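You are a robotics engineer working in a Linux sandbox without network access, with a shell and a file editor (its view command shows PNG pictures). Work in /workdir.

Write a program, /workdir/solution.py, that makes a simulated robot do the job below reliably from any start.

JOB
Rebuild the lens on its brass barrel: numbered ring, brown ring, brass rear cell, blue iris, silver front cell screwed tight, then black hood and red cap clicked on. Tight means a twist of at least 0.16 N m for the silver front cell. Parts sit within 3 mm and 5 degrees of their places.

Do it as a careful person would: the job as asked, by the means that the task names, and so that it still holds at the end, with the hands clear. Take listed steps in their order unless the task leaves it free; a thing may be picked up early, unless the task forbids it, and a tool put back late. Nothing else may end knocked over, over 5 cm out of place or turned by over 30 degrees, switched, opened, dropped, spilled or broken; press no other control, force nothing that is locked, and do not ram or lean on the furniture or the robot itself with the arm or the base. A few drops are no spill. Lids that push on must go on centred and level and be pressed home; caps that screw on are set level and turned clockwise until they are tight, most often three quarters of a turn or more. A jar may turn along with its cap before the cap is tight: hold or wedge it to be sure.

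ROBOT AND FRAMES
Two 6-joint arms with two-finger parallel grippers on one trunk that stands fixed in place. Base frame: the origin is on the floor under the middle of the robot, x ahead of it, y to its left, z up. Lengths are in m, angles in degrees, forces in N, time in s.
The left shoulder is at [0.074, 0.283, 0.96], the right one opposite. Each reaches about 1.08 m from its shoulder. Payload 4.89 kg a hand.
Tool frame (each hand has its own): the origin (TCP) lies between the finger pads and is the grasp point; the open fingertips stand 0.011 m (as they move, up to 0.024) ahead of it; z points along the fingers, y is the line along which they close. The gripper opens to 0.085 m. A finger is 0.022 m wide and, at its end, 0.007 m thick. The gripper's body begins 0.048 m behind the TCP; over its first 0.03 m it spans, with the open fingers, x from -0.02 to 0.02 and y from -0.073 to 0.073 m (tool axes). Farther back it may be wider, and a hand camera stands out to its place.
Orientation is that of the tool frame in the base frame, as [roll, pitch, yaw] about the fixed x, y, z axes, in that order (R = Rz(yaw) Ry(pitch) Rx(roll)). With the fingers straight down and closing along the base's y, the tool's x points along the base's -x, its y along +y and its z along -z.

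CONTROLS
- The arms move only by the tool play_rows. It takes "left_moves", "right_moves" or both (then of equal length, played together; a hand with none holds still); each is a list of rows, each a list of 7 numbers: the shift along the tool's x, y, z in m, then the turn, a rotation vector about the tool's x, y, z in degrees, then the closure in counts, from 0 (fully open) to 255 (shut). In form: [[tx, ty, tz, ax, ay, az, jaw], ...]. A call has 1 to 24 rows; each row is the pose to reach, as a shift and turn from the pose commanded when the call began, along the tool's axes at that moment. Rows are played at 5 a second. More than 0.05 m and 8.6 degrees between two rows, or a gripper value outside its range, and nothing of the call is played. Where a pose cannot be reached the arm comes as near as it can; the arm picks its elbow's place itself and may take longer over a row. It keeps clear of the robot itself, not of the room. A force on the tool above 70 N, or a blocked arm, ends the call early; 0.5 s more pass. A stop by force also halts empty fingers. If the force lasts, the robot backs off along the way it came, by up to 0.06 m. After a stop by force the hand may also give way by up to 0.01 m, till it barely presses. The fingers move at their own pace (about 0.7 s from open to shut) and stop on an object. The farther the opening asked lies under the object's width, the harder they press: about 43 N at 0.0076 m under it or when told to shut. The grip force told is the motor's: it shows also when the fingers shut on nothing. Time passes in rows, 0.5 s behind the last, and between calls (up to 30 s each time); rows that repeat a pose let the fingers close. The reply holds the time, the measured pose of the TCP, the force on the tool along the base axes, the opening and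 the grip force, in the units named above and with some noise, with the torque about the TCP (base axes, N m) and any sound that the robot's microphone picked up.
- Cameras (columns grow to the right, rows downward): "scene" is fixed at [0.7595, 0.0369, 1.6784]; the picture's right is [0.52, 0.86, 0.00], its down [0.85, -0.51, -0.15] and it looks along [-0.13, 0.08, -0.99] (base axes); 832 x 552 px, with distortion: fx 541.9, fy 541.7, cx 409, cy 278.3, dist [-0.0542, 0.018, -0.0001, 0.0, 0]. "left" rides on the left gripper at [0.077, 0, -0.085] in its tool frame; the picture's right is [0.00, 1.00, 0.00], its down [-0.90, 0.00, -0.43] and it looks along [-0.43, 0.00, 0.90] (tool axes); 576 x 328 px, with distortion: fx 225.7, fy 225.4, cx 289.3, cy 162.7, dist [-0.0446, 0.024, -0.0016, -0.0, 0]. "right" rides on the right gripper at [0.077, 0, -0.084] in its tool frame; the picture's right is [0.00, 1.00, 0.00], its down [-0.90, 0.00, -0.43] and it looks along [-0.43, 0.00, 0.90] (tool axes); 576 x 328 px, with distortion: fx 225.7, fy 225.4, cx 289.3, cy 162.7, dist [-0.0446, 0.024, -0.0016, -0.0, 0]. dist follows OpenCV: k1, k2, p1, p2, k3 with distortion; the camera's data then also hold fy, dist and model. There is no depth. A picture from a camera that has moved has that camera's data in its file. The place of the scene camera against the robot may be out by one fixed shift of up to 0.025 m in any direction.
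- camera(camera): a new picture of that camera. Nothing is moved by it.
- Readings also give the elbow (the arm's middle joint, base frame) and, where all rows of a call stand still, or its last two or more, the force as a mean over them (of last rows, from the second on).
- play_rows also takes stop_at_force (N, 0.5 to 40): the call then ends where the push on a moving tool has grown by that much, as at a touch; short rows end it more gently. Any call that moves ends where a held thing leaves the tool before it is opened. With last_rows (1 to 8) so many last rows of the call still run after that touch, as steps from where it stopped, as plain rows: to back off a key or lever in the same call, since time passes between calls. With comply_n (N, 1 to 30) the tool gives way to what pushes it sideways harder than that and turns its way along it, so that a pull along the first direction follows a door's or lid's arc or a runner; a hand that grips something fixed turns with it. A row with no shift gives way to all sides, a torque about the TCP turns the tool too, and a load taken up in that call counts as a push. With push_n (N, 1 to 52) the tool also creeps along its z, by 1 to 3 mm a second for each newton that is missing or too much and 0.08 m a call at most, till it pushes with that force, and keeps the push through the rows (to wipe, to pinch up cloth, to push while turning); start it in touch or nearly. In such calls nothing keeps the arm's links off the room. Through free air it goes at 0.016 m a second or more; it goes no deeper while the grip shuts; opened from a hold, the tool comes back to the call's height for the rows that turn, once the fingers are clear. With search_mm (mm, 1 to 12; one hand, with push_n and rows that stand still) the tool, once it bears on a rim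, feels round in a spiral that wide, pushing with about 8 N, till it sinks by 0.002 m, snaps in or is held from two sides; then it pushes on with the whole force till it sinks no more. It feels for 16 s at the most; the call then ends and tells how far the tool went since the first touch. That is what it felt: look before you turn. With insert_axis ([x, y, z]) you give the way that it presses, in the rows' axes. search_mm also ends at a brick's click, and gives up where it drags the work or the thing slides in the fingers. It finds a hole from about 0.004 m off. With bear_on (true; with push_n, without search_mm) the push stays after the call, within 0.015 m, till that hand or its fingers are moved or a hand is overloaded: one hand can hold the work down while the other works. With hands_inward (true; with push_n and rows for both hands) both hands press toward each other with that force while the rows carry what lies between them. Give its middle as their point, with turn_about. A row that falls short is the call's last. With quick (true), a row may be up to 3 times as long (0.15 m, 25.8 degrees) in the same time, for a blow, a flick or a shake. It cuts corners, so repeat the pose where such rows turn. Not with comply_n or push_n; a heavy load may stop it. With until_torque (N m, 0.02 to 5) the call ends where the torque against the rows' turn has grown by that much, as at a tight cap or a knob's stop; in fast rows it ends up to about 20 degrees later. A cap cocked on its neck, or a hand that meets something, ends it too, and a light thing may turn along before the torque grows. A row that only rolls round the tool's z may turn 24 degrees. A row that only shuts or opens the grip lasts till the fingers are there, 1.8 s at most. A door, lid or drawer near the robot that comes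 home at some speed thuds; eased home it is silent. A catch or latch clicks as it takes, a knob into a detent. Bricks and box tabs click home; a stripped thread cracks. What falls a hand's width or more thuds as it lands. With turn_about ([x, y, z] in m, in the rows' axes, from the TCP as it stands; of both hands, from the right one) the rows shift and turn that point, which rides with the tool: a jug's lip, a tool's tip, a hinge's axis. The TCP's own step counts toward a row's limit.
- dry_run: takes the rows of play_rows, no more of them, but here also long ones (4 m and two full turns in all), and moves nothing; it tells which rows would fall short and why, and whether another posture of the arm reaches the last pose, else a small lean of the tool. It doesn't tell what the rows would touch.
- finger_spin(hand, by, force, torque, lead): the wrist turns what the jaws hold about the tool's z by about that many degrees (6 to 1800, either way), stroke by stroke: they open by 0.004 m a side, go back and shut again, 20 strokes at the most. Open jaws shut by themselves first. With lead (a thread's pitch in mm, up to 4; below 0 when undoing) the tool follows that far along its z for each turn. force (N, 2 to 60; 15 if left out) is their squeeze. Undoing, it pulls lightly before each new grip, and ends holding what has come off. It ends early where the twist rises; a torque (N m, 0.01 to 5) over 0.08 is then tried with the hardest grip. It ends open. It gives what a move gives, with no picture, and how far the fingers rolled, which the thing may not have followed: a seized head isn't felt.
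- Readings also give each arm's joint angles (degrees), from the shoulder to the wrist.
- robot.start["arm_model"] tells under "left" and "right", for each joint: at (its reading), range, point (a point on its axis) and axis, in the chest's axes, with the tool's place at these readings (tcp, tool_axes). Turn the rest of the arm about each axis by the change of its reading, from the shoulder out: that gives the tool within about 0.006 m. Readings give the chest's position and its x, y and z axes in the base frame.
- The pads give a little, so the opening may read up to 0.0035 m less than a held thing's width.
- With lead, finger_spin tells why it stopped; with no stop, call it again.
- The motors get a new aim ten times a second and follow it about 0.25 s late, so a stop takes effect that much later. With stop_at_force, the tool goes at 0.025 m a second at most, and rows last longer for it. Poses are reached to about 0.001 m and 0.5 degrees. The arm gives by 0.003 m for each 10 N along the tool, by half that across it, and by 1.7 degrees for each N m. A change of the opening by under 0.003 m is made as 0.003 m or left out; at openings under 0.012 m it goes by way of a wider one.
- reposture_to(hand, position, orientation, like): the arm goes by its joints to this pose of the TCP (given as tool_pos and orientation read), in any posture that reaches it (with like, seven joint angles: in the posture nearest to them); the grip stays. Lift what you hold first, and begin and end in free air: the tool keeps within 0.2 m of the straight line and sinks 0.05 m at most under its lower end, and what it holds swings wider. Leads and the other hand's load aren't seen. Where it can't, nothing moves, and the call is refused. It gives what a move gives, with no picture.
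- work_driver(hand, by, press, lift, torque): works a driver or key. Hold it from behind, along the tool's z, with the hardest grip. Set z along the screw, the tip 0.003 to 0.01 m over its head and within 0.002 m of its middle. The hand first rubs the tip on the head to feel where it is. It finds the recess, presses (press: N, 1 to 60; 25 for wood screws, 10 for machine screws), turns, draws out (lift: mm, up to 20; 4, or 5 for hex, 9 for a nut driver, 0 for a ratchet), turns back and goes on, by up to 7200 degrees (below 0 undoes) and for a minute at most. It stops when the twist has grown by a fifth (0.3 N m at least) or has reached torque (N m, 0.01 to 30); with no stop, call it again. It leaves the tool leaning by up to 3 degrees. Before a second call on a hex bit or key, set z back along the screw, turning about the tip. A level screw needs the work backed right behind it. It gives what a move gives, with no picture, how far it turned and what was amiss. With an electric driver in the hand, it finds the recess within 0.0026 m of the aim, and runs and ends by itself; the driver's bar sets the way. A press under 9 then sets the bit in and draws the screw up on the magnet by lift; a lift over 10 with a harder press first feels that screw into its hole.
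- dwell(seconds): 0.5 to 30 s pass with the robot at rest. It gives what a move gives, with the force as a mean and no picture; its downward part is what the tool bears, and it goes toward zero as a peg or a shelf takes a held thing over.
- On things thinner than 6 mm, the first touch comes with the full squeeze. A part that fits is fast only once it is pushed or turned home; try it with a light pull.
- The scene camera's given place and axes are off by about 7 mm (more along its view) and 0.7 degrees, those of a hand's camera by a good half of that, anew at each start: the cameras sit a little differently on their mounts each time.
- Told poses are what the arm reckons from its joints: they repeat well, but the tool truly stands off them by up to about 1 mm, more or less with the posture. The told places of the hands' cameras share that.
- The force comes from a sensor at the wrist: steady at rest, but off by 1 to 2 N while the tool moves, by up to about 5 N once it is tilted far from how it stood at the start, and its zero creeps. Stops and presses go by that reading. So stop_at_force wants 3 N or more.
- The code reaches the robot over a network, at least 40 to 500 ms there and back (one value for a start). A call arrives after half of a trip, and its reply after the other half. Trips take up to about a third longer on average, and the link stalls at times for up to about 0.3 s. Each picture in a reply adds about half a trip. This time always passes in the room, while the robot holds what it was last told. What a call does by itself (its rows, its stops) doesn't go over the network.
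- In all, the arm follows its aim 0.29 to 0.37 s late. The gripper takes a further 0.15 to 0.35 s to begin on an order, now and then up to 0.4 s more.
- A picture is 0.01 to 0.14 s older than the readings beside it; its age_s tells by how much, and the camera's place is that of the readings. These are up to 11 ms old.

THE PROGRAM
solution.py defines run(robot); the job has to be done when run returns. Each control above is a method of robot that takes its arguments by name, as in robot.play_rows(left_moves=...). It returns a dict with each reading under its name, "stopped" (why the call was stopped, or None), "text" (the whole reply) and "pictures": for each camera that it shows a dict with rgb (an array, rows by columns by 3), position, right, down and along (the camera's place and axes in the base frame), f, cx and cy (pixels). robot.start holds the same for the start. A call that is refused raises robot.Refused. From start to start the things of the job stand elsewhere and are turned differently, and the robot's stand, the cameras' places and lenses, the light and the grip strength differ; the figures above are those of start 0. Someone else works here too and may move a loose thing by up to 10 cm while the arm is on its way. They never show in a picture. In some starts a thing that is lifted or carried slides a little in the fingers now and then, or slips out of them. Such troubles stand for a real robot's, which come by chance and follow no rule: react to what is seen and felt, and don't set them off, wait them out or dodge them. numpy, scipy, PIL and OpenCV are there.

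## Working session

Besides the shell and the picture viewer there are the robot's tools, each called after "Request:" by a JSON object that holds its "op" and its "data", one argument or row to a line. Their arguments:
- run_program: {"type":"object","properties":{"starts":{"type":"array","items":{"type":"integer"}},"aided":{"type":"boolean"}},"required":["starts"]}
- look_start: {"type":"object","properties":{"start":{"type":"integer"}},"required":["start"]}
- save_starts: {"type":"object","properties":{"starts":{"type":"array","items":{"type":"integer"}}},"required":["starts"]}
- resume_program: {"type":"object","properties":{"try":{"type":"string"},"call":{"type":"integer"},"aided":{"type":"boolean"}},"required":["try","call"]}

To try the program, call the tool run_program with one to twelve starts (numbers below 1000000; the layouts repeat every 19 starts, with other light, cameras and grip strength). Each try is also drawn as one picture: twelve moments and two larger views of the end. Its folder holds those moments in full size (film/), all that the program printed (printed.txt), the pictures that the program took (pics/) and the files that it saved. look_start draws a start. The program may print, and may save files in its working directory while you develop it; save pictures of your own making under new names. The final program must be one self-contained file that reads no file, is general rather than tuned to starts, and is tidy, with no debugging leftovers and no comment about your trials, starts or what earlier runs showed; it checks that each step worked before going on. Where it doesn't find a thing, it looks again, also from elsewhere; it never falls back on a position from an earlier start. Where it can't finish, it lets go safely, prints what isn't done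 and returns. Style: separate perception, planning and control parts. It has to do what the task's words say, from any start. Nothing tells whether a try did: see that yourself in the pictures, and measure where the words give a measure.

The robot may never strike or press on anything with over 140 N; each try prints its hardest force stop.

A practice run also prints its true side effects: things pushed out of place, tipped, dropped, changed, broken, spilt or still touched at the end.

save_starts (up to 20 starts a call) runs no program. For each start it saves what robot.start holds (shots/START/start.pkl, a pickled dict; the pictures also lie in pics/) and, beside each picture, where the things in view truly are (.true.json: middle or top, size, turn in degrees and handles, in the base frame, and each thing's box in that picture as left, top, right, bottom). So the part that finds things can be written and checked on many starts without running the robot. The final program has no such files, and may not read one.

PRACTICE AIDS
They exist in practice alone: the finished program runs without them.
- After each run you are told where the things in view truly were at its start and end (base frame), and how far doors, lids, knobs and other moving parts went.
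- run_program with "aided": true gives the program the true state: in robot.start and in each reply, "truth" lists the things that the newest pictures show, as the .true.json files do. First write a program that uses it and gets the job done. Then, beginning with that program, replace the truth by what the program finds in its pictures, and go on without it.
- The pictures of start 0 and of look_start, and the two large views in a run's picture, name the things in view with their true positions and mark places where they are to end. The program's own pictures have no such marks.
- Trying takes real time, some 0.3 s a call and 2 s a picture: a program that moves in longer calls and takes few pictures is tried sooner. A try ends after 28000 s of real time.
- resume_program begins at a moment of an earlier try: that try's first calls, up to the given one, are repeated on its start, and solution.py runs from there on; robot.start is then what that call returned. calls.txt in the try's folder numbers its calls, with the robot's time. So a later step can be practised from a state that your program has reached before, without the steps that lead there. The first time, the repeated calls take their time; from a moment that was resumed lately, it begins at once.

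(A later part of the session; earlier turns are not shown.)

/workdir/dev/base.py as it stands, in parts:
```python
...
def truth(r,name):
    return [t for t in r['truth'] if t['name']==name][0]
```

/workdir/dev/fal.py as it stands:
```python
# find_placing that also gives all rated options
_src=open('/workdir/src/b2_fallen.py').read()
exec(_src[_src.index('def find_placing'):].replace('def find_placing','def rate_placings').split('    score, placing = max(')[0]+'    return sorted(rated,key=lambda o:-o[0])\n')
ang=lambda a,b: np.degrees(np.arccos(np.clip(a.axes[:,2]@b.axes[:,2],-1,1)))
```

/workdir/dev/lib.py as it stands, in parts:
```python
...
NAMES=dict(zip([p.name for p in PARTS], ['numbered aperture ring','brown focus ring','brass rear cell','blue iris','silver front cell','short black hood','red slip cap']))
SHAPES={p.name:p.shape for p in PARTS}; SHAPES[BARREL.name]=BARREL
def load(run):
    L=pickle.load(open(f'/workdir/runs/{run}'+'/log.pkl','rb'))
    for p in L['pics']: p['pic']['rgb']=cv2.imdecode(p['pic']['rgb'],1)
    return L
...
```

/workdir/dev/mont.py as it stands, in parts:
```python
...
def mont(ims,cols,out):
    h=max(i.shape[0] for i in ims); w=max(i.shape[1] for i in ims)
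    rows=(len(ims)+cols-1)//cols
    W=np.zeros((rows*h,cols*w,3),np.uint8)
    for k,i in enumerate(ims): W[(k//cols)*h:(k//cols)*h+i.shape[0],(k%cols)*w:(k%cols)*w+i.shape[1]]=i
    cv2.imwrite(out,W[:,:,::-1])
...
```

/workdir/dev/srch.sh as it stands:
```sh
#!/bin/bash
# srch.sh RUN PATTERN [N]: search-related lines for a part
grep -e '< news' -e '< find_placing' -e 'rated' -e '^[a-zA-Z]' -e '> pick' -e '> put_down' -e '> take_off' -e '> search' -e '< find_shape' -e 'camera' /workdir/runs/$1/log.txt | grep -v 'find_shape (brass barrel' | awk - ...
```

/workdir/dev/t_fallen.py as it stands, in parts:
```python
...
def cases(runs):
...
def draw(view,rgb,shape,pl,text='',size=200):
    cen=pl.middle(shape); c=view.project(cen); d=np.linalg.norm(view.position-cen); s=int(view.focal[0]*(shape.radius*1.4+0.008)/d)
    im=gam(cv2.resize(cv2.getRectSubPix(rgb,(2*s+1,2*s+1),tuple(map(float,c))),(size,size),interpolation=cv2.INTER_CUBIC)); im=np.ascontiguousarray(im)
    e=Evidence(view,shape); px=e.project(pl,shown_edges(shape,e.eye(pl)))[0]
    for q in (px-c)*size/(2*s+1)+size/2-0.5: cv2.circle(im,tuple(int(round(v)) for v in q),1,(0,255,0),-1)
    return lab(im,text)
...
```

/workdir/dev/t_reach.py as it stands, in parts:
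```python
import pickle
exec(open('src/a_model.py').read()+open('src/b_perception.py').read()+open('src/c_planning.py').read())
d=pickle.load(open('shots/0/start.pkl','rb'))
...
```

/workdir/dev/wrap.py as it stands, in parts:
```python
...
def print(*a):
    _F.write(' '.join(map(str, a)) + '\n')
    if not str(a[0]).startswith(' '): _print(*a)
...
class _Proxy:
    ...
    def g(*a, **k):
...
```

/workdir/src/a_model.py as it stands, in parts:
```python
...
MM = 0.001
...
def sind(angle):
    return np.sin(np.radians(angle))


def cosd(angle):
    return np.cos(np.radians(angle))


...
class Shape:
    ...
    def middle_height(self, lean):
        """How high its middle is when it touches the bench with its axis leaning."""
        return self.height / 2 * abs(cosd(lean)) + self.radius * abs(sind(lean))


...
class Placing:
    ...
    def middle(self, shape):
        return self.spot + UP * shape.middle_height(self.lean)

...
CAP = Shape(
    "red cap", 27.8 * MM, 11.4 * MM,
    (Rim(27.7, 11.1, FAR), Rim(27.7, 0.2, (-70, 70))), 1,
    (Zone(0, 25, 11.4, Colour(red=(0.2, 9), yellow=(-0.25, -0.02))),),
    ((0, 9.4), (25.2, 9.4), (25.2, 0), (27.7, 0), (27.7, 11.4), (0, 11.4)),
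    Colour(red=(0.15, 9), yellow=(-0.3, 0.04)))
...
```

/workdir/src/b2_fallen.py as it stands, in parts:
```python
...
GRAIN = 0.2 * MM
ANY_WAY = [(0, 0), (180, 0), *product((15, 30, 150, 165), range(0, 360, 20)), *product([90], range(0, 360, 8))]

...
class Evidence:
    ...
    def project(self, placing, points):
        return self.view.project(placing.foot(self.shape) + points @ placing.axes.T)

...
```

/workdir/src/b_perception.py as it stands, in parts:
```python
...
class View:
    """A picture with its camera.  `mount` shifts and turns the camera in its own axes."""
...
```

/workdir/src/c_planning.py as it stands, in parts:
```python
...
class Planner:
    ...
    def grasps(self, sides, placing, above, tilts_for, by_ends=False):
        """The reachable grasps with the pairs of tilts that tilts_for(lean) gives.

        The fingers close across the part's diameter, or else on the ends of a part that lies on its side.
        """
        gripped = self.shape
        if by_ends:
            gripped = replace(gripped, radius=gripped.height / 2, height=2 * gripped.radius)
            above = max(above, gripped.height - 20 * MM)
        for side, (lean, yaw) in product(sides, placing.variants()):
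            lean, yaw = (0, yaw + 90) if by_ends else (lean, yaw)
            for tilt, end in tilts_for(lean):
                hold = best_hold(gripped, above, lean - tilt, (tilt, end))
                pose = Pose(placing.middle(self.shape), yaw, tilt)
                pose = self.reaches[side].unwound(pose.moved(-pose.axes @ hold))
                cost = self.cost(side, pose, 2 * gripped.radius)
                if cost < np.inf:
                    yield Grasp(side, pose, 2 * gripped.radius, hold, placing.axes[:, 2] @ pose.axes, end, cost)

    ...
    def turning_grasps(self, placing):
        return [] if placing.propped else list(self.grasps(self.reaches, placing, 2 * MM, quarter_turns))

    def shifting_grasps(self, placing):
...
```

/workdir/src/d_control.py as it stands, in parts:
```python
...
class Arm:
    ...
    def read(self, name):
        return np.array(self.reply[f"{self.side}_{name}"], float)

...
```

```bash
cd /workdir && cat dev/wrap.py; for s in 1 9 16; do echo "== $s"; grep -v '^   ' runs/015_start$s/log.txt | grep -v '^ *[<>]' | head -30 | cut -c1-200; done; ls runs/015_start1 runs/015_start1/film
```

```text
# ======================= DEV WRAPPER =======================
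import pickle as _pk, time as _tm, traceback as _tb
_F = None
_NOTE = [None]
_print = print
def print(*a):
    _F.write(' '.join(map(str, a)) + '\n')
    if not str(a[0]).startswith(' '): _print(*a)
_LOG = dict(calls=[], pics=[], fits=[])
_NAMES = dict(zip([p.name for p in PARTS], ['numbered aperture ring','brown focus ring','brass rear cell','blue iris','silver front cell','short black hood','red slip cap']))
class _Proxy:
    def __init__(s, robot):
        s.r = robot; s.start = robot.start; s.Refused = robot.Refused; s.n = 0; s.last = robot.start; s.truth = {}; s.told = {}
    def __getattr__(s, name):
        def call(**kw):
            r = getattr(s.r, name)(**kw); s.n += 1
            for t in r.get('truth') or []:
                if t['name'] in _NAMES.values():
                    s.truth[t['name']] = t
            if name == 'camera':
                p = dict(r['pictures'][kw['camera']]); p['rgb'] = cv2.imencode('.png', p['rgb'])[1]
                _LOG['pics'].append(dict(n=s.n, mount=_JOB[0].arms[kw['camera']].mount if kw['camera'] != 'scene' else None, note=_NOTE[0], cam=kw['camera'], pic=p, truth=r.get('truth'), state={k: v for k, v in s.last.items() if k not in ('pictures', 'text', 'truth')}))
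                print(f'   #{s.n} camera {kw["camera"]} pic {len(_LOG["pics"])-1}')
            else:
                s.last = r
                h = 'left' if 'left_moves' in kw or kw.get('hand') == 'left' else 'right'
                o = {k: v for k, v in kw.items() if 'moves' not in k}
                m = kw.get(h + '_moves', [[0] * 7])
                ex = [l for l in r['text'].split('\n') if not any(k in l for k in ('tool_pos','orientation:','wrist_force','moment:','grip_width','grasp_force','joint angles','elbow:','chest','time_s','joints allow','right_mean','left_mean','stopped in'))]
                print(f'   #{s.n} t{r["time_s"]:.0f} {h[0]} {len(m)}x{np.round(np.array(m[-1][:3])*1e3,1).tolist()}{np.round(m[-1][3:]).astype(int).tolist()} {o or ""} ->', np.round(np.array(r[h+'_tool_pos'])*1e3,1).tolist(), r[h+'_orientation'], 'F', r[h+'_wrist_force'], 'M', r[h+'_moment'], 'w', round(r[h+'_grip_width']*1e3,1), r[h+'_grasp_force'], (r['stopped'] or '')[:150], ex or '')
            return r
        return call
def _fmt(v):
    if isinstance(v, np.ndarray): return str(np.round(v * 1e3, 2).tolist())
    if isinstance(v, Placing): return f'L({_fmt(v.spot)} l{v.lean:.0f} y{v.yaw:.0f})'
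    if isinstance(v, Grasp): return f'G({v.side} {_fmt(v.pose)} w{v.width*1e3:.0f} hold {_fmt(v.hold)} ax {np.round(v.axis,2).tolist()} end {v.end_tilt} c{v.cost:.1f})'
    if isinstance(v, Pose): return f'P({_fmt(v.position)} y{v.yaw:.0f} t{v.tilt:.0f})'
    if isinstance(v, (Shape, Part)): return v.name
    if isinstance(v, Arm): return v.side
    if isinstance(v, (View, Job, Clutter)): return type(v).__name__
    if isinstance(v, (tuple, list)): return '(' + ','.join(map(_fmt, v)) + ')'
    if isinstance(v, float): return f'{v:.4g}'
    return str(v)
def _spy(f, name, before=False):
    def g(*a, **k):
        if before: print(f' > {name}', _fmt(a[1:]))
        t0 = _tm.process_time(); r = f(*a, **k)
        tr = ''
        sh = [x for x in a if isinstance(x, Shape)]
        if sh and _NAMES.get(sh[0].name) in _P.truth:
            t = _P.truth[_NAMES[sh[0].name]]; tr = f'  TRUTH {t["centre"]} z {t["foot_top_z"]} tilt {t["tilt"]}'
        if not before: _LOG['fits'].append(dict(name=name, pic=len(_LOG['pics']) - 1, shape=sh and sh[0].name, args=[x for x in a if isinstance(x, np.ndarray)], mount=getattr(a[0], '_mount', None), res=getattr(r, '__dict__', r if isinstance(r, np.ndarray) else None)))
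        if not before or r is not None: print(f' < {name}', '' if before else _fmt(a[1:3]), '=', _fmt(r), f'({_tm.process_time()-t0:.1f}s)', tr)
        return r
    return g
for _n in ('find_shape', 'find_slide', 'calibrate', 'find_placing'):
    if _n in globals(): globals()[_n] = _spy(globals()[_n], _n)
for _n, _f in list(vars(Job).items()):
    if callable(_f) and _n not in ('__init__', 'planner', 'ranked', 'held_foot', 'view_of', 'use', 'run', 'park', 'attempt', 'note') and not _n.startswith('_'):
        setattr(Job, _n, _spy(_f, _n, True))
_fine = Evidence.fine_score
def _fs(self, placing):
    r = _fine(self, placing); _BEST.setdefault(id(placing), [placing]).append(r); return r
Evidence.fine_score = _fs
_BEST = {}
_fp = find_placing
def find_placing(*a, **k):
    _BEST.clear(); r = _fp(*a, **k)
    print('   rated', ' '.join(f'l{v[0].lean:.0f}y{v[0].yaw:.0f}:{np.mean(v[1:]):.2f}' for v in sorted(_BEST.values(), key=lambda v: -np.mean(v[1:]))[:5]))
    return r
Clutter.news = _spy(Clutter.news, 'news')
_remount = View.remount
def _rm(self, mount): self._mount = np.array(mount); _remount(self, mount)
View.remount = _rm
_JOB = [None]
_init = Job.__init__
def _ini(self, robot): _JOB[0] = self; _init(self, robot)
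Job.__init__ = _ini
_run = run
def run(robot):
    global _P, _F
    _F = open('log.txt', 'w')
    _P = _Proxy(robot)
    try:
        _run(_P)
    except Exception:
        print(_tb.format_exc())
    finally:
        _F.close(); _pk.dump(_LOG, open('log.pkl', 'wb'))
== 1
INJECT end 6 6
numbered ring: it slipped out of the fingers (injected)
numbered ring: it is no longer where it was seen
numbered ring: it was not found on the bench
INJECT carry 4 12
brown ring: it slipped out of the fingers (injected)
INJECT carry 2 10
blue iris: it slipped out of the fingers (injected)
INJECT carry 7 9
silver front cell: it slipped out of the fingers (injected)
silver front cell: a finger met something
silver front cell: a finger met something
silver front cell: a finger met something
silver front cell: a finger met something
silver front cell: it is no longer where it was seen
silver front cell: it is no longer where it was seen
silver front cell: it is no longer where it was seen
Not done: silver front cell, black hood, red cap
== 9
INJECT end 5 7
numbered ring: it slipped out of the fingers (injected)
INJECT carry 10 17
brown ring: it slipped out of the fingers (injected)
INJECT lift 1 5
silver front cell: it slipped out of the fingers (injected)
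silver front cell: the fingers did not close on it
silver front cell: it is no longer where it was seen
silver front cell: the fingers did not close on it
silver front cell: the fingers did not close on it
silver front cell: a finger met something
silver front cell: a finger met something
silver front cell: a finger met something
Not done: silver front cell, black hood, red cap
== 16
numbered ring: it is no longer where it was seen
INJECT carry 3 6
numbered ring: it slipped out of the fingers
INJECT lift 1 4
brown ring: it slipped out of the fingers (injected)
INJECT end 9 11
brass rear cell: it slipped out of the fingers (injected)
brass rear cell: it was not found on the bench
INJECT lift 1 5
blue iris: it slipped out of the fingers (injected)
INJECT carry 5 8
black hood: it slipped out of the fingers (injected)
black hood: it was not found on the bench
black hood: it was not found on the bench
black hood: it was not found on the bench
black hood: it was not found on the bench
black hood: it was not found on the bench
black hood: it was not found on the bench
black hood: it was not found on the bench
Not done: black hood, red cap
runs/015_start1:
calls.txt
film
film.png
log.pkl
log.txt
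pics
printed.txt
solution.py

runs/015_start1/film:
00_0s.png
01_37s.png
02_84s.png
03_120s.png
04_175s.png
05_258s.png
06_398s.png
07_549s.png
08_680s.png
09_759s.png
10_858s.png
11_970s.png
```

```bash
cd /workdir && dev/srch.sh 015_start1 "silver front" 40 260; echo; dev/srch.sh 015_start9 "silver front" 20 260; echo;  dev/srch.sh 015_start16 "black hood" 20 260
```

```text
silver front cell: it slipped out of the fingers (injected)
 > search (silver front cell)
s67  < news (silver front cell) = ([808.89,90.15,740.52],[804.89,294.15,740.52],[940.89,464.15,740.52])   TRUTH [0.785,0.042,0.81] z [0.795,0.825] tilt 0
r68 r69 r70  < find_placing (silver front cell,[808.89,90.15,740.52]) = None (7.0s)   TRUTH [0.785,0.042,0.81] z [0.795,0.825] tilt 0
   rated l14y292:-0.58 l0y3:-0.62 l12y311:-0.63 l28y317:-0.64 l29y298:-0.68
r71 r72 r73  < find_placing (silver front cell,[645.88,194.16,740.52]) = None (5.9s)   TRUTH [0.785,0.042,0.81] z [0.795,0.825] tilt 0
   rated l15y298:-0.71 l30y340:-0.72 l14y319:-0.73 l28y321:-0.73 l90y112:-0.78
l74 l75 l76  < find_placing (silver front cell,[804.89,294.15,740.52]) = L([797.29,278.18,740.52] l147 y79) (6.0s)   TRUTH [0.785,0.042,0.81] z [0.795,0.825] tilt 0
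   rated l147y79:0.47 l147y61:0.47 l165y79:0.37 l161y57:0.29 l180y-1:0.29
 > pick (silver front cell,G(left P([794.43,279.83,775.54] y-30 t-5) w52 hold [-4.0,0.0,7.75] ax [-0.25,-0.51,0.82] end -5 c4.3))
l77  < find_placing (silver front cell,[797.29,278.18,740.52]) = L([790.11,276.47,740.52] l148 y77)   TRUTH [0.785,0.042,0.81] z [0.795,0.825] tilt 0
   rated l148y77:0.25
silver front cell: a finger met something
 > search (silver front cell)
s78  < news (silver front cell) = ([808.89,88.15,740.52],[804.89,292.15,740.52],[932.89,456.15,740.52])   TRUTH [0.785,0.042,0.81] z [0.795,0.825] tilt 0
l79 l80 l81  < find_placing (silver front cell,[808.89,88.15,740.52]) = None (5.9s)   TRUTH [0.785,0.042,0.81] z [0.795,0.825] tilt 0
   rated l15y244:-0.54 l0y15:-0.59 l14y259:-0.59 l28y223:-0.66 l90y16:-0.66
l82 l83 l84  < find_placing (silver front cell,[797.29,278.18,740.52]) = L([797.79,273.53,740.52] l148 y58) (6.4s)   TRUTH [0.785,0.042,0.81] z [0.795,0.825] tilt 0
   rated l148y58:0.42 l149y76:0.38 l162y57:0.35 l162y78:0.34 l180y-5:0.24
 > pick (silver front cell,G(left P([798.78,274.52,777.34] y45 t-25) w52 hold [-3.0,0.0,9.75] ax [0.11,-0.12,0.99] end -25 c5.2))
l85  < find_placing (silver front cell,[797.79,273.53,740.52]) = L([792.06,273.66,740.52] l147 y57)   TRUTH [0.785,0.042,0.81] z [0.795,0.825] tilt 0
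   rated l147y57:0.47
silver front cell: a finger met something
 > search (silver front cell)
s86  < news (silver front cell) = ([800.89,308.15,740.52],[808.89,88.15,740.52],[934.89,450.15,740.52])   TRUTH [0.785,0.042,0.81] z [0.795,0.825] tilt 0
l87 l88 l89  < find_placing (silver front cell,[800.89,308.15,740.52]) = L([798.35,283.98,740.52] l148 y39) (6.6s)   TRUTH [0.785,0.042,0.81] z [0.795,0.825] tilt 0
   rated l148y39:0.28 l163y1:0.27 l162y18:0.27 l149y18:0.26 l180y-9:0.12
 > pick (silver front cell,G(left P([796.3,291.62,776.36] y105 t-50) w52 hold [-2.0,0.0,12.0] ax [-0.52,0.48,0.71] end -50 c7.0))
l90  < find_placing (silver front cell,[798.35,283.98,740.52]) = L([802.86,280.15,740.52] l148 y38)   TRUTH [0.785,0.042,0.81] z [0.795,0.825] tilt 0
   rated l148y38:0.63
silver front cell: a finger met something
 > search (silver front cell)
s91  < news (silver front cell) = ([802.89,310.15,740.52],[808.89,86.15,740.52],[932.89,458.15,740.52])   TRUTH [0.785,0.042,0.81] z [0.795,0.825] tilt 0
l92 l93 l94  < find_placing (silver front cell,[802.89,310.15,740.52]) = L([800.4,285.8,740.52] l180 y-6) (5.9s)   TRUTH [0.785,0.042,0.81] z [0.795,0.825] tilt 0
   rated l180y-6:0.15 l165y338:0.14 l166y256:0.14 l154y218:0.11 l153y280:0.07
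 > pick (silver front cell,G(left P([794.81,291.39,765.02] y135 t-50) w52 hold [-2.0,0.0,12.0] ax [-0.77,0.0,0.64] end 40 c5.2))
l95  < find_placing (silver front cell,[800.4,285.8,740.52]) = L([806.89,282.72,740.52] l180 y-11)   TRUTH [0.785,0.042,0.81] z [0.795,0.825] tilt 0
   rated l180y-11:0.56
silver front cell: a finger met something
 > search (silver front cell)

silver front cell: it slipped out of the fingers (injected)
 > search (silver front cell)
s44  < news (silver front cell) = ([661.33,274.31,740.12],[813.33,458.31,740.12],[1081.33,-59.69,740.12])   TRUTH [0.528,0.222,0.755] z [0.74,0.77] tilt 0
l45 l46 l47  < find_placing (silver front cell,[661.33,274.31,740.12]) = L([657.92,276.23,740.12] l147 y78) (6.4s)   TRUTH [0.528,0.222,0.755] z [0.74,0.77] tilt 0
   rated l147y78:0.60 l148y62:0.59 l31y259:0.44 l163y60:0.44 l162y72:0.43
 > pick (silver front cell,G(left P([657.92,276.23,774.28] y-30 t0) w52 hold [0.0,0.0,7.25] ax [-0.17,-0.51,0.84] end 0 c4.4))
l48  < find_placing (silver front cell,[657.92,276.23,740.12]) = L([655.12,282.27,740.12] l149 y75)   TRUTH [0.528,0.222,0.755] z [0.74,0.77] tilt 0
   rated l149y75:0.23
silver front cell: the fingers did not close on it
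 > search (silver front cell)
s49  < news (silver front cell) = ([635.33,258.31,740.12],[813.33,458.31,740.12],[1081.33,-59.69,740.12])   TRUTH [0.528,0.222,0.755] z [0.74,0.77] tilt 0
l50 l51 l52  < find_placing (silver front cell,[635.33,258.31,740.12]) = L([635.07,256.09,740.12] l148 y81) (7.0s)   TRUTH [0.528,0.222,0.755] z [0.74,0.77] tilt 0
   rated l148y81:0.31 l148y65:0.31 l162y98:0.27 l162y116:0.25 l180y-4:0.23
 > pick (silver front cell,G(left P([635.07,256.09,774.17] y-30 t0) w52 hold [0.0,0.0,7.25] ax [-0.19,-0.5,0.84] end 0 c4.3))
l53  < find_placing (silver front cell,[635.07,256.09,740.12]) = None   TRUTH [0.528,0.222,0.755] z [0.74,0.77] tilt 0
   rated l151y78:0.11
silver front cell: it is no longer where it was seen
 > search (silver front cell)
s54  < news (silver front cell) = ([635.33,258.31,740.12],[813.33,458.31,740.12],[1081.33,-59.69,740.12])   TRUTH [0.528,0.222,0.755] z [0.74,0.77] tilt 0
l55 l56 l57  < find_placing (silver front cell,[635.33,258.31,740.12]) = L([634.1,261.54,740.12] l30 y245) (6.3s)   TRUTH [0.528,0.222,0.755] z [0.74,0.77] tilt 0

black hood: it slipped out of the fingers (injected)
 > search (black hood)
s78  < news (black hood) = ([920.66,-1.88,740.22],[782.66,82.12,740.22],[412.66,144.12,740.22])   TRUTH [0.913,-0.006,0.767] z [0.728,0.807] tilt 108
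r79 r80 r81  < find_placing (black hood,[920.66,-1.88,740.22]) = None (5.2s)   TRUTH [0.913,-0.006,0.767] z [0.728,0.807] tilt 108
   rated l90y162:-0.15 l90y165:-0.16 l90y151:-0.26 l90y145:-0.32 l146y-4:-0.40
r82 r83 r84  < find_placing (black hood,[803.09,-142.58,740.22]) = None (5.2s)   TRUTH [0.913,-0.006,0.767] z [0.728,0.807] tilt 108
   rated l90y225:-0.76 l90y227:-0.78 l90y45:-0.81 l90y35:-0.83 l180y-5:-0.99
r85 r86 r87  < find_placing (black hood,[782.66,82.12,740.22]) = None (4.7s)   TRUTH [0.913,-0.006,0.767] z [0.728,0.807] tilt 108
   rated l90y191:-0.56 l150y319:-0.58 l90y231:-0.59 l90y199:-0.60 l90y224:-0.62
r88 r89 r90  < find_placing (black hood,[412.66,144.12,740.22]) = None (5.5s)   TRUTH [0.913,-0.006,0.767] z [0.728,0.807] tilt 108
   rated l90y27:-0.45 l90y50:-0.46 l90y31:-0.48 l90y38:-0.55 l150y224:-0.68
black hood: it was not found on the bench
 > take_off (black hood)
 > search (black hood)
s91  < news (black hood) = ([920.66,-1.88,740.22],[792.66,78.12,740.22],[360.66,-11.88,740.22])   TRUTH [0.913,-0.006,0.767] z [0.728,0.807] tilt 108
r92 r93 r94  < find_placing (black hood,[920.66,-1.88,740.22]) = None (4.5s)   TRUTH [0.913,-0.006,0.767] z [0.728,0.807] tilt 108
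   rated l90y160:-0.20 l90y167:-0.21 l90y153:-0.29 l90y175:-0.34 l152y19:-0.37
r95 r96 r97  < find_placing (black hood,[803.09,-142.58,740.22]) = None (6.0s)   TRUTH [0.913,-0.006,0.767] z [0.728,0.807] tilt 108
   rated l90y44:-0.71 l90y224:-0.71 l90y45:-0.71 l90y228:-0.74 l169y209:-1.02
r98 r99 r100  < find_placing (black hood,[792.66,78.12,740.22]) = None (5.9s)   TRUTH [0.913,-0.006,0.767] z [0.728,0.807] tilt 108
```

View /workdir/runs/015_start1/film.png

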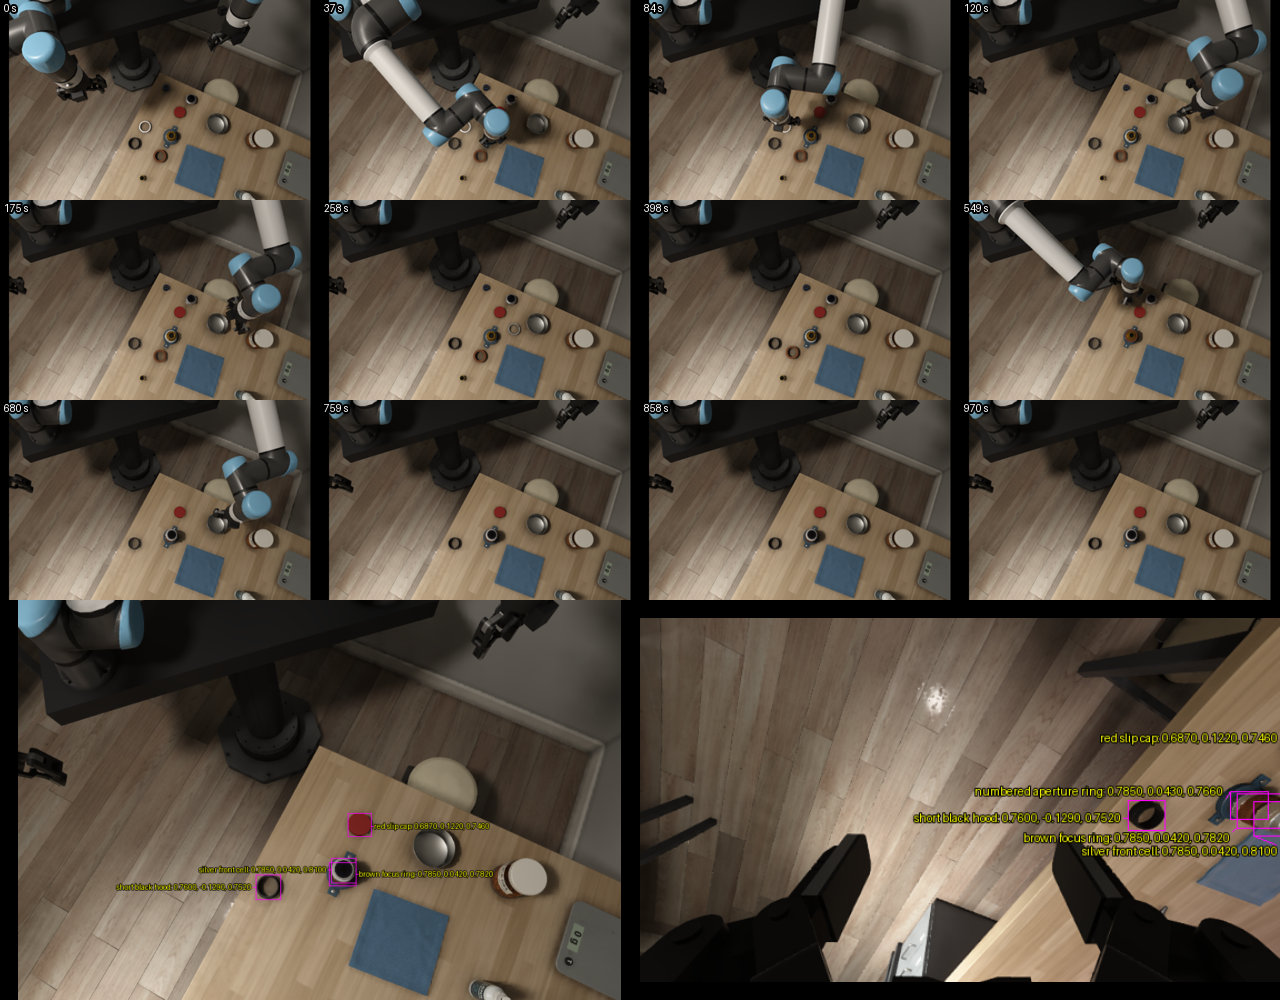

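```bash
cd /workdir && python3 - <<'P'
import re
p='src/a_model.py'; s=open(p).read()
s=s.replace('''        return self.height / 2 * abs(cosd(lean)) + self.radius * abs(sind(lean))
''','''        radii, heights = np.transpose(self.section) * MM if self.section else (self.radius, np.array([0, self.height]))
        return np.max(radii * abs(sind(lean)) + (self.height / 2 - heights) * cosd(lean))
''')
open(p,'w').write(s)
p='src/c_planning.py'; s=open(p).read()
s=s.replace("gripped = replace(gripped, radius=gripped.height / 2, height=2 * gripped.radius)","gripped = replace(gripped, radius=gripped.height / 2, height=2 * gripped.radius, section=())")
s=s.replace('''        return [] if placing.propped else list(self.grasps(self.reaches, placing, 2 * MM, quarter_turns))
''','''        if placing.propped and not placing.on_side:
            return []
        return list(self.grasps(self.reaches, placing, 2 * MM, quarter_turns))
''')
open(p,'w').write(s)
p='src/b2_fallen.py'; s=open(p).read()
s=s.replace("ANY_WAY = [(0, 0), (180, 0), *product((15, 30, 150, 165), range(0, 360, 20)), *product([90], range(0, 360, 8))]",
"ANY_WAY = [(0, 0), (180, 0), *product((90, 108), range(0, 360, 8)),\n           *product((15, 30, 50, 70, 130, 150, 165), range(0, 360, 20))]")
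open(p,'w').write(s)
P
cat > dev/t_search.py <<'P'
# offline: all three-view searches of the given runs, against truth
exec(open('/workdir/dev/t_fallen.py').read().split("if __name__")[0])
def searches(runs):
    for run in runs:
        L=load(run); truth={}
        tr=[]
        for p in L['pics']:
            for t in p['truth'] or []: truth[t['name']]=t
            tr.append(dict(truth))
        for f in L['fits']:
            if f['name']=='find_placing':
                i=f['pic']; ps=L['pics'][i-2:i+1]
                prev=[g for g in L['fits'] if g['name'] in('find_placing','find_shape','find_slide') and i-2<=g['pic']<i]
                if prev or any(p['cam']=='scene' for p in ps) or any(g['pic']==i and g['name']=='find_shape' for g in L['fits']): continue
                sh=SHAPES[f['shape']]
                yield run,i,sh,f['args'][0],tr[i].get(NAMES[sh.name]),[View(p['pic'],p['mount']) for p in ps],[p['pic']['rgb'] for p in ps]
if __name__=='__main__':
    ims=[]; seen=set()
    for run,i,sh,spot,t,views,rgbs in searches(sys.argv[2:]):
        if sys.argv[1] not in sh.name: continue
        key=run,sh.name,tuple(np.round(spot[:2]/0.02)),t and t['tilt']
        if key in seen: continue
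        seen.add(key)
        there=t and np.linalg.norm(np.array(t['centre'][:2])-spot[:2])<0.03 and t['centre'][2]<0.78
        t0=time.time(); r=rate_placings(views,sh,spot,0.025); sc,pl=r[0]
        other=[(s,p) for s,p in r if ang(p,pl)>40]
        print(f"{run[9:]:3}{i:4} {sh.name:18} {'truth l%3d d %s'%(t['tilt'],(pl.middle(sh)-t['centre'])*1e3) if there else 'absent':42} -> {sc:.2f} l{pl.lean:.0f}  other {other[0][0] if other else np.nan:.2f} l{other[0][1].lean if other else np.nan:.0f} {time.time()-t0:.1f}s",flush=True)
        if there or sc>0: ims+=[draw(v,g,sh,pl,f'{run[9:]} {i} {sc:.2f}',160) for v,g in zip(views,rgbs)]
    mont(ims,9,'/tmp/m%s.png'%sys.argv[2][9:])
P
(python3 dev/t_search.py "" 015_start1 015_start5 015_start9 > /tmp/a.txt 2>&1 & python3 dev/t_search.py "" 015_start16 015_start18 015_start21 > /tmp/b.txt 2>&1; wait); cat /tmp/a.txt /tmp/b.txt
```

```text
1    20 numbered ring      absent                                     -> 0.38 l53  other 0.16 l90 3.5s
1    28 numbered ring      absent                                     -> 0.15 l31  other 0.03 l90 3.5s
1    31 numbered ring      absent                                     -> -0.33 l90  other -0.36 l51 3.9s
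1    34 numbered ring      absent                                     -> -0.33 l69  other -0.42 l90 4.6s
1    38 numbered ring      truth l  0 d [0.28 0.07 0.52]              -> 0.67 l0  other -0.11 l68 4.7s
1    46 brown ring         truth l  8 d [ 0.23 -0.33  1.  ]           -> 0.96 l9  other -0.01 l51 4.5s
1    51 brown ring         truth l  0 d [-0.24 -0.48  0.52]           -> 1.17 l0  other -0.07 l68 4.2s
1    62 blue iris          truth l  0 d [-0.57 -0.14  0.52]           -> 1.30 l0  other 0.67 l180 7.8s
1    70 silver front cell  absent                                     -> -0.60 l0  other -0.73 l109 10.9s
1    73 silver front cell  absent                                     -> -0.68 l71  other -0.75 l28 11.3s
1    76 silver front cell  absent                                     -> 0.43 l149  other 0.25 l107 10.3s
1    81 silver front cell  absent                                     -> -0.61 l0  other -0.65 l73 11.9s
1    84 silver front cell  absent                                     -> 0.38 l148  other 0.26 l107 11.1s
1    94 silver front cell  absent                                     -> 0.13 l180  other 0.12 l128 10.0s
5    23 brown ring         truth l  0 d [ 1.58 -2.31 -0.26]           -> 0.98 l0  other -0.23 l71 3.5s
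5    40 black hood         truth l  0 d [ 1.41 -2.43 -0.26]           -> 0.86 l0  other 0.44 l180 8.2s
9    20 numbered ring      truth l  0 d [-0.84 -0.71  0.12]           -> 0.71 l0  other -0.20 l51 3.7s
9    28 brown ring         truth l  8 d [-1.73 -0.67  1.22]           -> 0.97 l11  other -0.01 l52 4.0s
9    33 brown ring         truth l  0 d [-0.81 -0.83  0.12]           -> 1.10 l0  other -0.10 l49 3.9s
9    47 silver front cell  absent                                     -> 0.56 l147  other 0.40 l32 8.7s
9    52 silver front cell  absent                                     -> 0.30 l129  other 0.23 l180 9.0s
9    62 silver front cell  absent                                     -> 0.39 l130  other 0.27 l50 9.7s
9    67 silver front cell  absent                                     -> 0.32 l129  other 0.23 l180 9.2s
16   20 numbered ring      truth l  0 d [ 0.71 -0.22  0.22]           -> 0.61 l0  other -0.14 l72 4.1s
16   25 numbered ring      truth l  0 d [-0.01  0.57  0.22]           -> 0.56 l0  other -0.18 l70 3.9s
16   33 brown ring         truth l  0 d [-0.71  0.94  0.22]           -> 0.90 l0  other -0.13 l90 4.8s
16   46 brass rear cell    absent                                     -> -0.45 l33  other -0.51 l22 6.8s
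16   49 brass rear cell    absent                                     -> -0.63 l0  other -0.76 l52 5.9s
16   52 brass rear cell    absent                                     -> -0.26 l13  other -0.38 l45 5.7s
16   55 brass rear cell    absent                                     -> -0.35 l33  other -0.43 l90 6.3s
16   59 brass rear cell    truth l  0 d [0.05 0.02 0.72]              -> 0.76 l0  other -0.08 l42 6.3s
16   67 blue iris          absent                                     -> -0.28 l28  other -0.36 l69 8.3s
16   70 blue iris          truth l  0 d [ 0.56 -0.73  0.22]           -> 1.10 l0  other 0.59 l180 8.2s
16   81 black hood         truth l108 d [1.02 0.06 0.68]              -> 0.40 l107  other -0.15 l70 9.2s
16   84 black hood         absent                                     -> -0.74 l90  other -0.77 l90 9.4s
16   87 black hood         absent                                     -> -0.34 l107  other -0.50 l71 9.6s
16   90 black hood         absent                                     -> -0.38 l111  other -0.46 l90 9.0s
16  100 black hood         absent                                     -> -0.19 l108  other -0.19 l52 8.1s
16  103 black hood         absent                                     -> -0.37 l111  other -0.38 l90 8.1s
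16  168 black hood         absent                                     -> -0.40 l90  other -0.46 l107 7.8s
18   26 brass rear cell    truth l  0 d [ 0.34  0.72 -0.08]           -> 0.78 l0  other -0.16 l180 5.2s
18   40 black hood         truth l  0 d [ 0.63  0.79 -0.58]           -> 1.03 l0  other 0.37 l180 7.7s
18   48 red cap            truth l180 d [ 1.16  1.06 -0.88]           -> 0.89 l180  other 0.83 l0 7.6s
18   63 red cap            truth l 90 d [-0.31  0.83 -0.88]           -> 0.56 l90  other 0.54 l90 7.8s
18   68 red cap            truth l  0 d [-0.18 -0.93 -0.88]           -> 0.97 l0  other 0.67 l180 7.1s
21   23 brown ring         truth l  0 d [ 0.11 -0.53  0.13]           -> 0.96 l0  other -0.13 l49 3.8s
21   31 brass rear cell    truth l  0 d [ 0.2  -0.29  0.63]           -> 0.55 l0  other -0.13 l47 4.7s
21   36 brass rear cell    truth l  0 d [ 0.76 -0.71  0.63]           -> 0.72 l0  other -0.12 l180 4.9s
21   47 silver front cell  truth l180 d [ 0.56 -0.17  0.38]           -> 0.86 l180  other 0.04 l130 8.4s
21   52 silver front cell  truth l 90 d [ 0.97 -0.53  0.13]           -> 0.38 l90  other -0.03 l90 8.6s
21   57 silver front cell  truth l  0 d [ 1.03 -0.4   0.38]           -> 0.89 l0  other -0.18 l168 8.0s
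21   65 black hood         absent                                     -> -0.39 l180  other -0.44 l0 6.6s
21   68 black hood         absent                                     -> -0.71 l112  other -0.79 l75 7.1s
21   71 black hood         absent                                     -> -0.15 l109  other -0.17 l46 6.8s
21   74 black hood         absent                                     -> -0.51 l90  other -0.60 l71 7.1s
21   78 black hood         truth l  0 d [ 0.75 -0.68  0.13]           -> 1.01 l0  other 0.39 l180 6.4s
```

```bash
cd /workdir && cat > dev/t_cap.py <<'P'
exec(open('/workdir/dev/t_search.py').read().split("if __name__")[0])
C=[]
for run,i,n,t,views,rgbs in cases(['014_start0','014_start4','014_start9','014_start25']):
    if n['part']=='red cap': C.append((run,i,n['lean'],np.array([*(t['centre'][:2] if t else n['spot'][:2]),n['spot'][2]]),views[:3],rgbs[:3]))
for run,i,sh,spot,t,views,rgbs in searches(['015_start18']):
    if sh.name=='red cap': C.append((run,i,t['tilt'],np.array([*t['centre'][:2],spot[2]]),views,rgbs))
out=[]; ims=[]
for run,i,lean,spot,views,rgbs in C:
    r=rate_placings(views,CAP,spot,0.008,[w for w in ANY_WAY if w[0] in (0,90,180)]); sc,pl=r[0]; o=[(s,p) for s,p in r if ang(p,pl)>40][0]
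    print(run,i,lean,f'{sc:.2f} l{pl.lean} other {o[0]:.2f} l{o[1].lean}')
    out.append((views,pl,o[1]))
    for v,g in list(zip(views,rgbs))[:2]:
        c=v.project(pl.middle(CAP)); s=int(v.focal[0]*0.045/np.linalg.norm(v.position-pl.spot))
        ims+=[lab(np.ascontiguousarray(gam(cv2.resize(cv2.getRectSubPix(g,(2*s+1,2*s+1),tuple(map(float,c))),(200,200),interpolation=cv2.INTER_CUBIC))),f'{run[9:]} {i} l{lean}'),draw(v,g,CAP,pl,'',200)]
mont(ims,8,'/tmp/m.png'); pickle.dump([( [v.__dict__ for v in vs],a.__dict__,b.__dict__) for vs,a,b in out],open('/tmp/cap.pkl','wb'))
P
python3 dev/t_cap.py
```

```text
Traceback (most recent call last):
  File "/workdir/dev/t_cap.py", line 1, in <module>
    exec(open('/workdir/dev/t_search.py').read().split("if __name__")[0])
    ~~~~^^^^^^^^^^^^^^^^^^^^^^^^^^^^^^^^^^^^^^^^^^^^^^^^^^^^^^^^^^^^^^^^^
  File "<string>", line 2
    exec(open('/workdir/dev/t_fallen.py').read().split("
                                                       ^
SyntaxError: unterminated string literal (detected at line 2)
```

View /tmp/m.png

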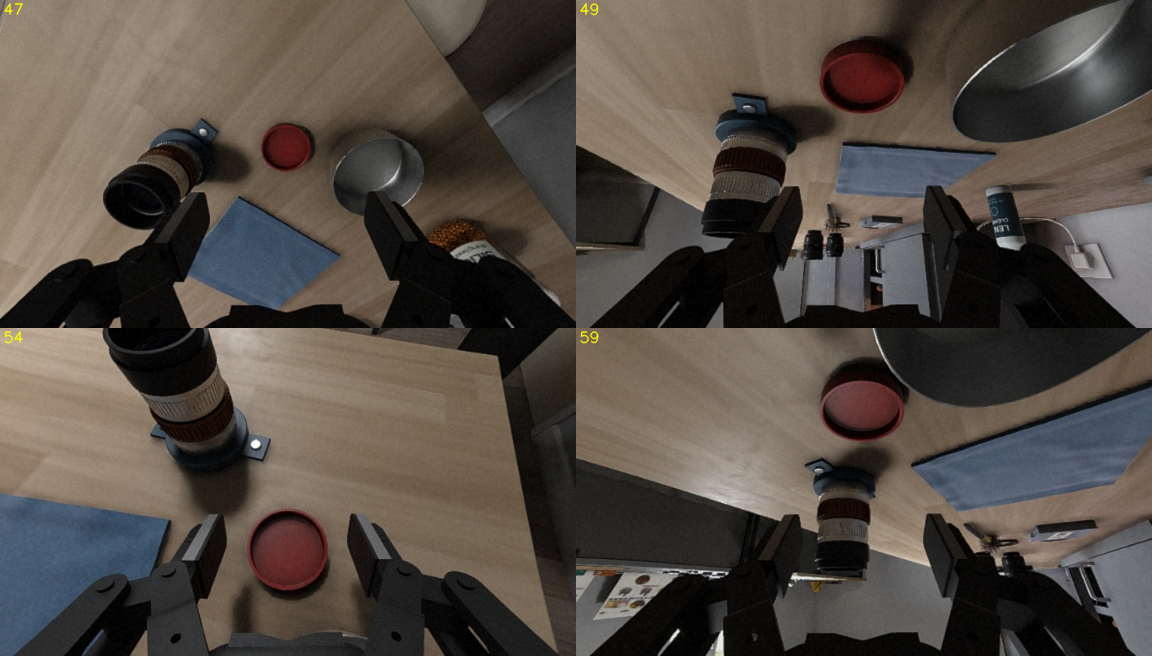

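```bash
cd /workdir && sed -i '1s/.*/exec(open("\/workdir\/dev\/t_search.py").read().rsplit("if __name__",1)[0])/' dev/t_cap.py && python3 dev/t_cap.py
```

```text
014_start0 46 -90 0.49 l90 other 0.45 l90
014_start0 52 180 0.87 l180 other 0.76 l0
014_start4 79 -90 0.59 l90 other 0.58 l90
014_start4 85 180 1.04 l180 other 0.91 l0
014_start9 73 -90 0.68 l90 other 0.53 l90
014_start9 79 180 0.95 l180 other 0.86 l0
014_start25 85 90 0.65 l90 other 0.62 l90
014_start25 91 180 1.01 l180 other 0.89 l0
015_start18 48 180 0.88 l180 other 0.83 l0
015_start18 53 180 0.87 l180 other 0.81 l0
015_start18 58 180 0.93 l180 other 0.91 l0
015_start18 63 90 0.57 l90 other 0.56 l90
015_start18 68 0 0.97 l0 other 0.67 l180
```

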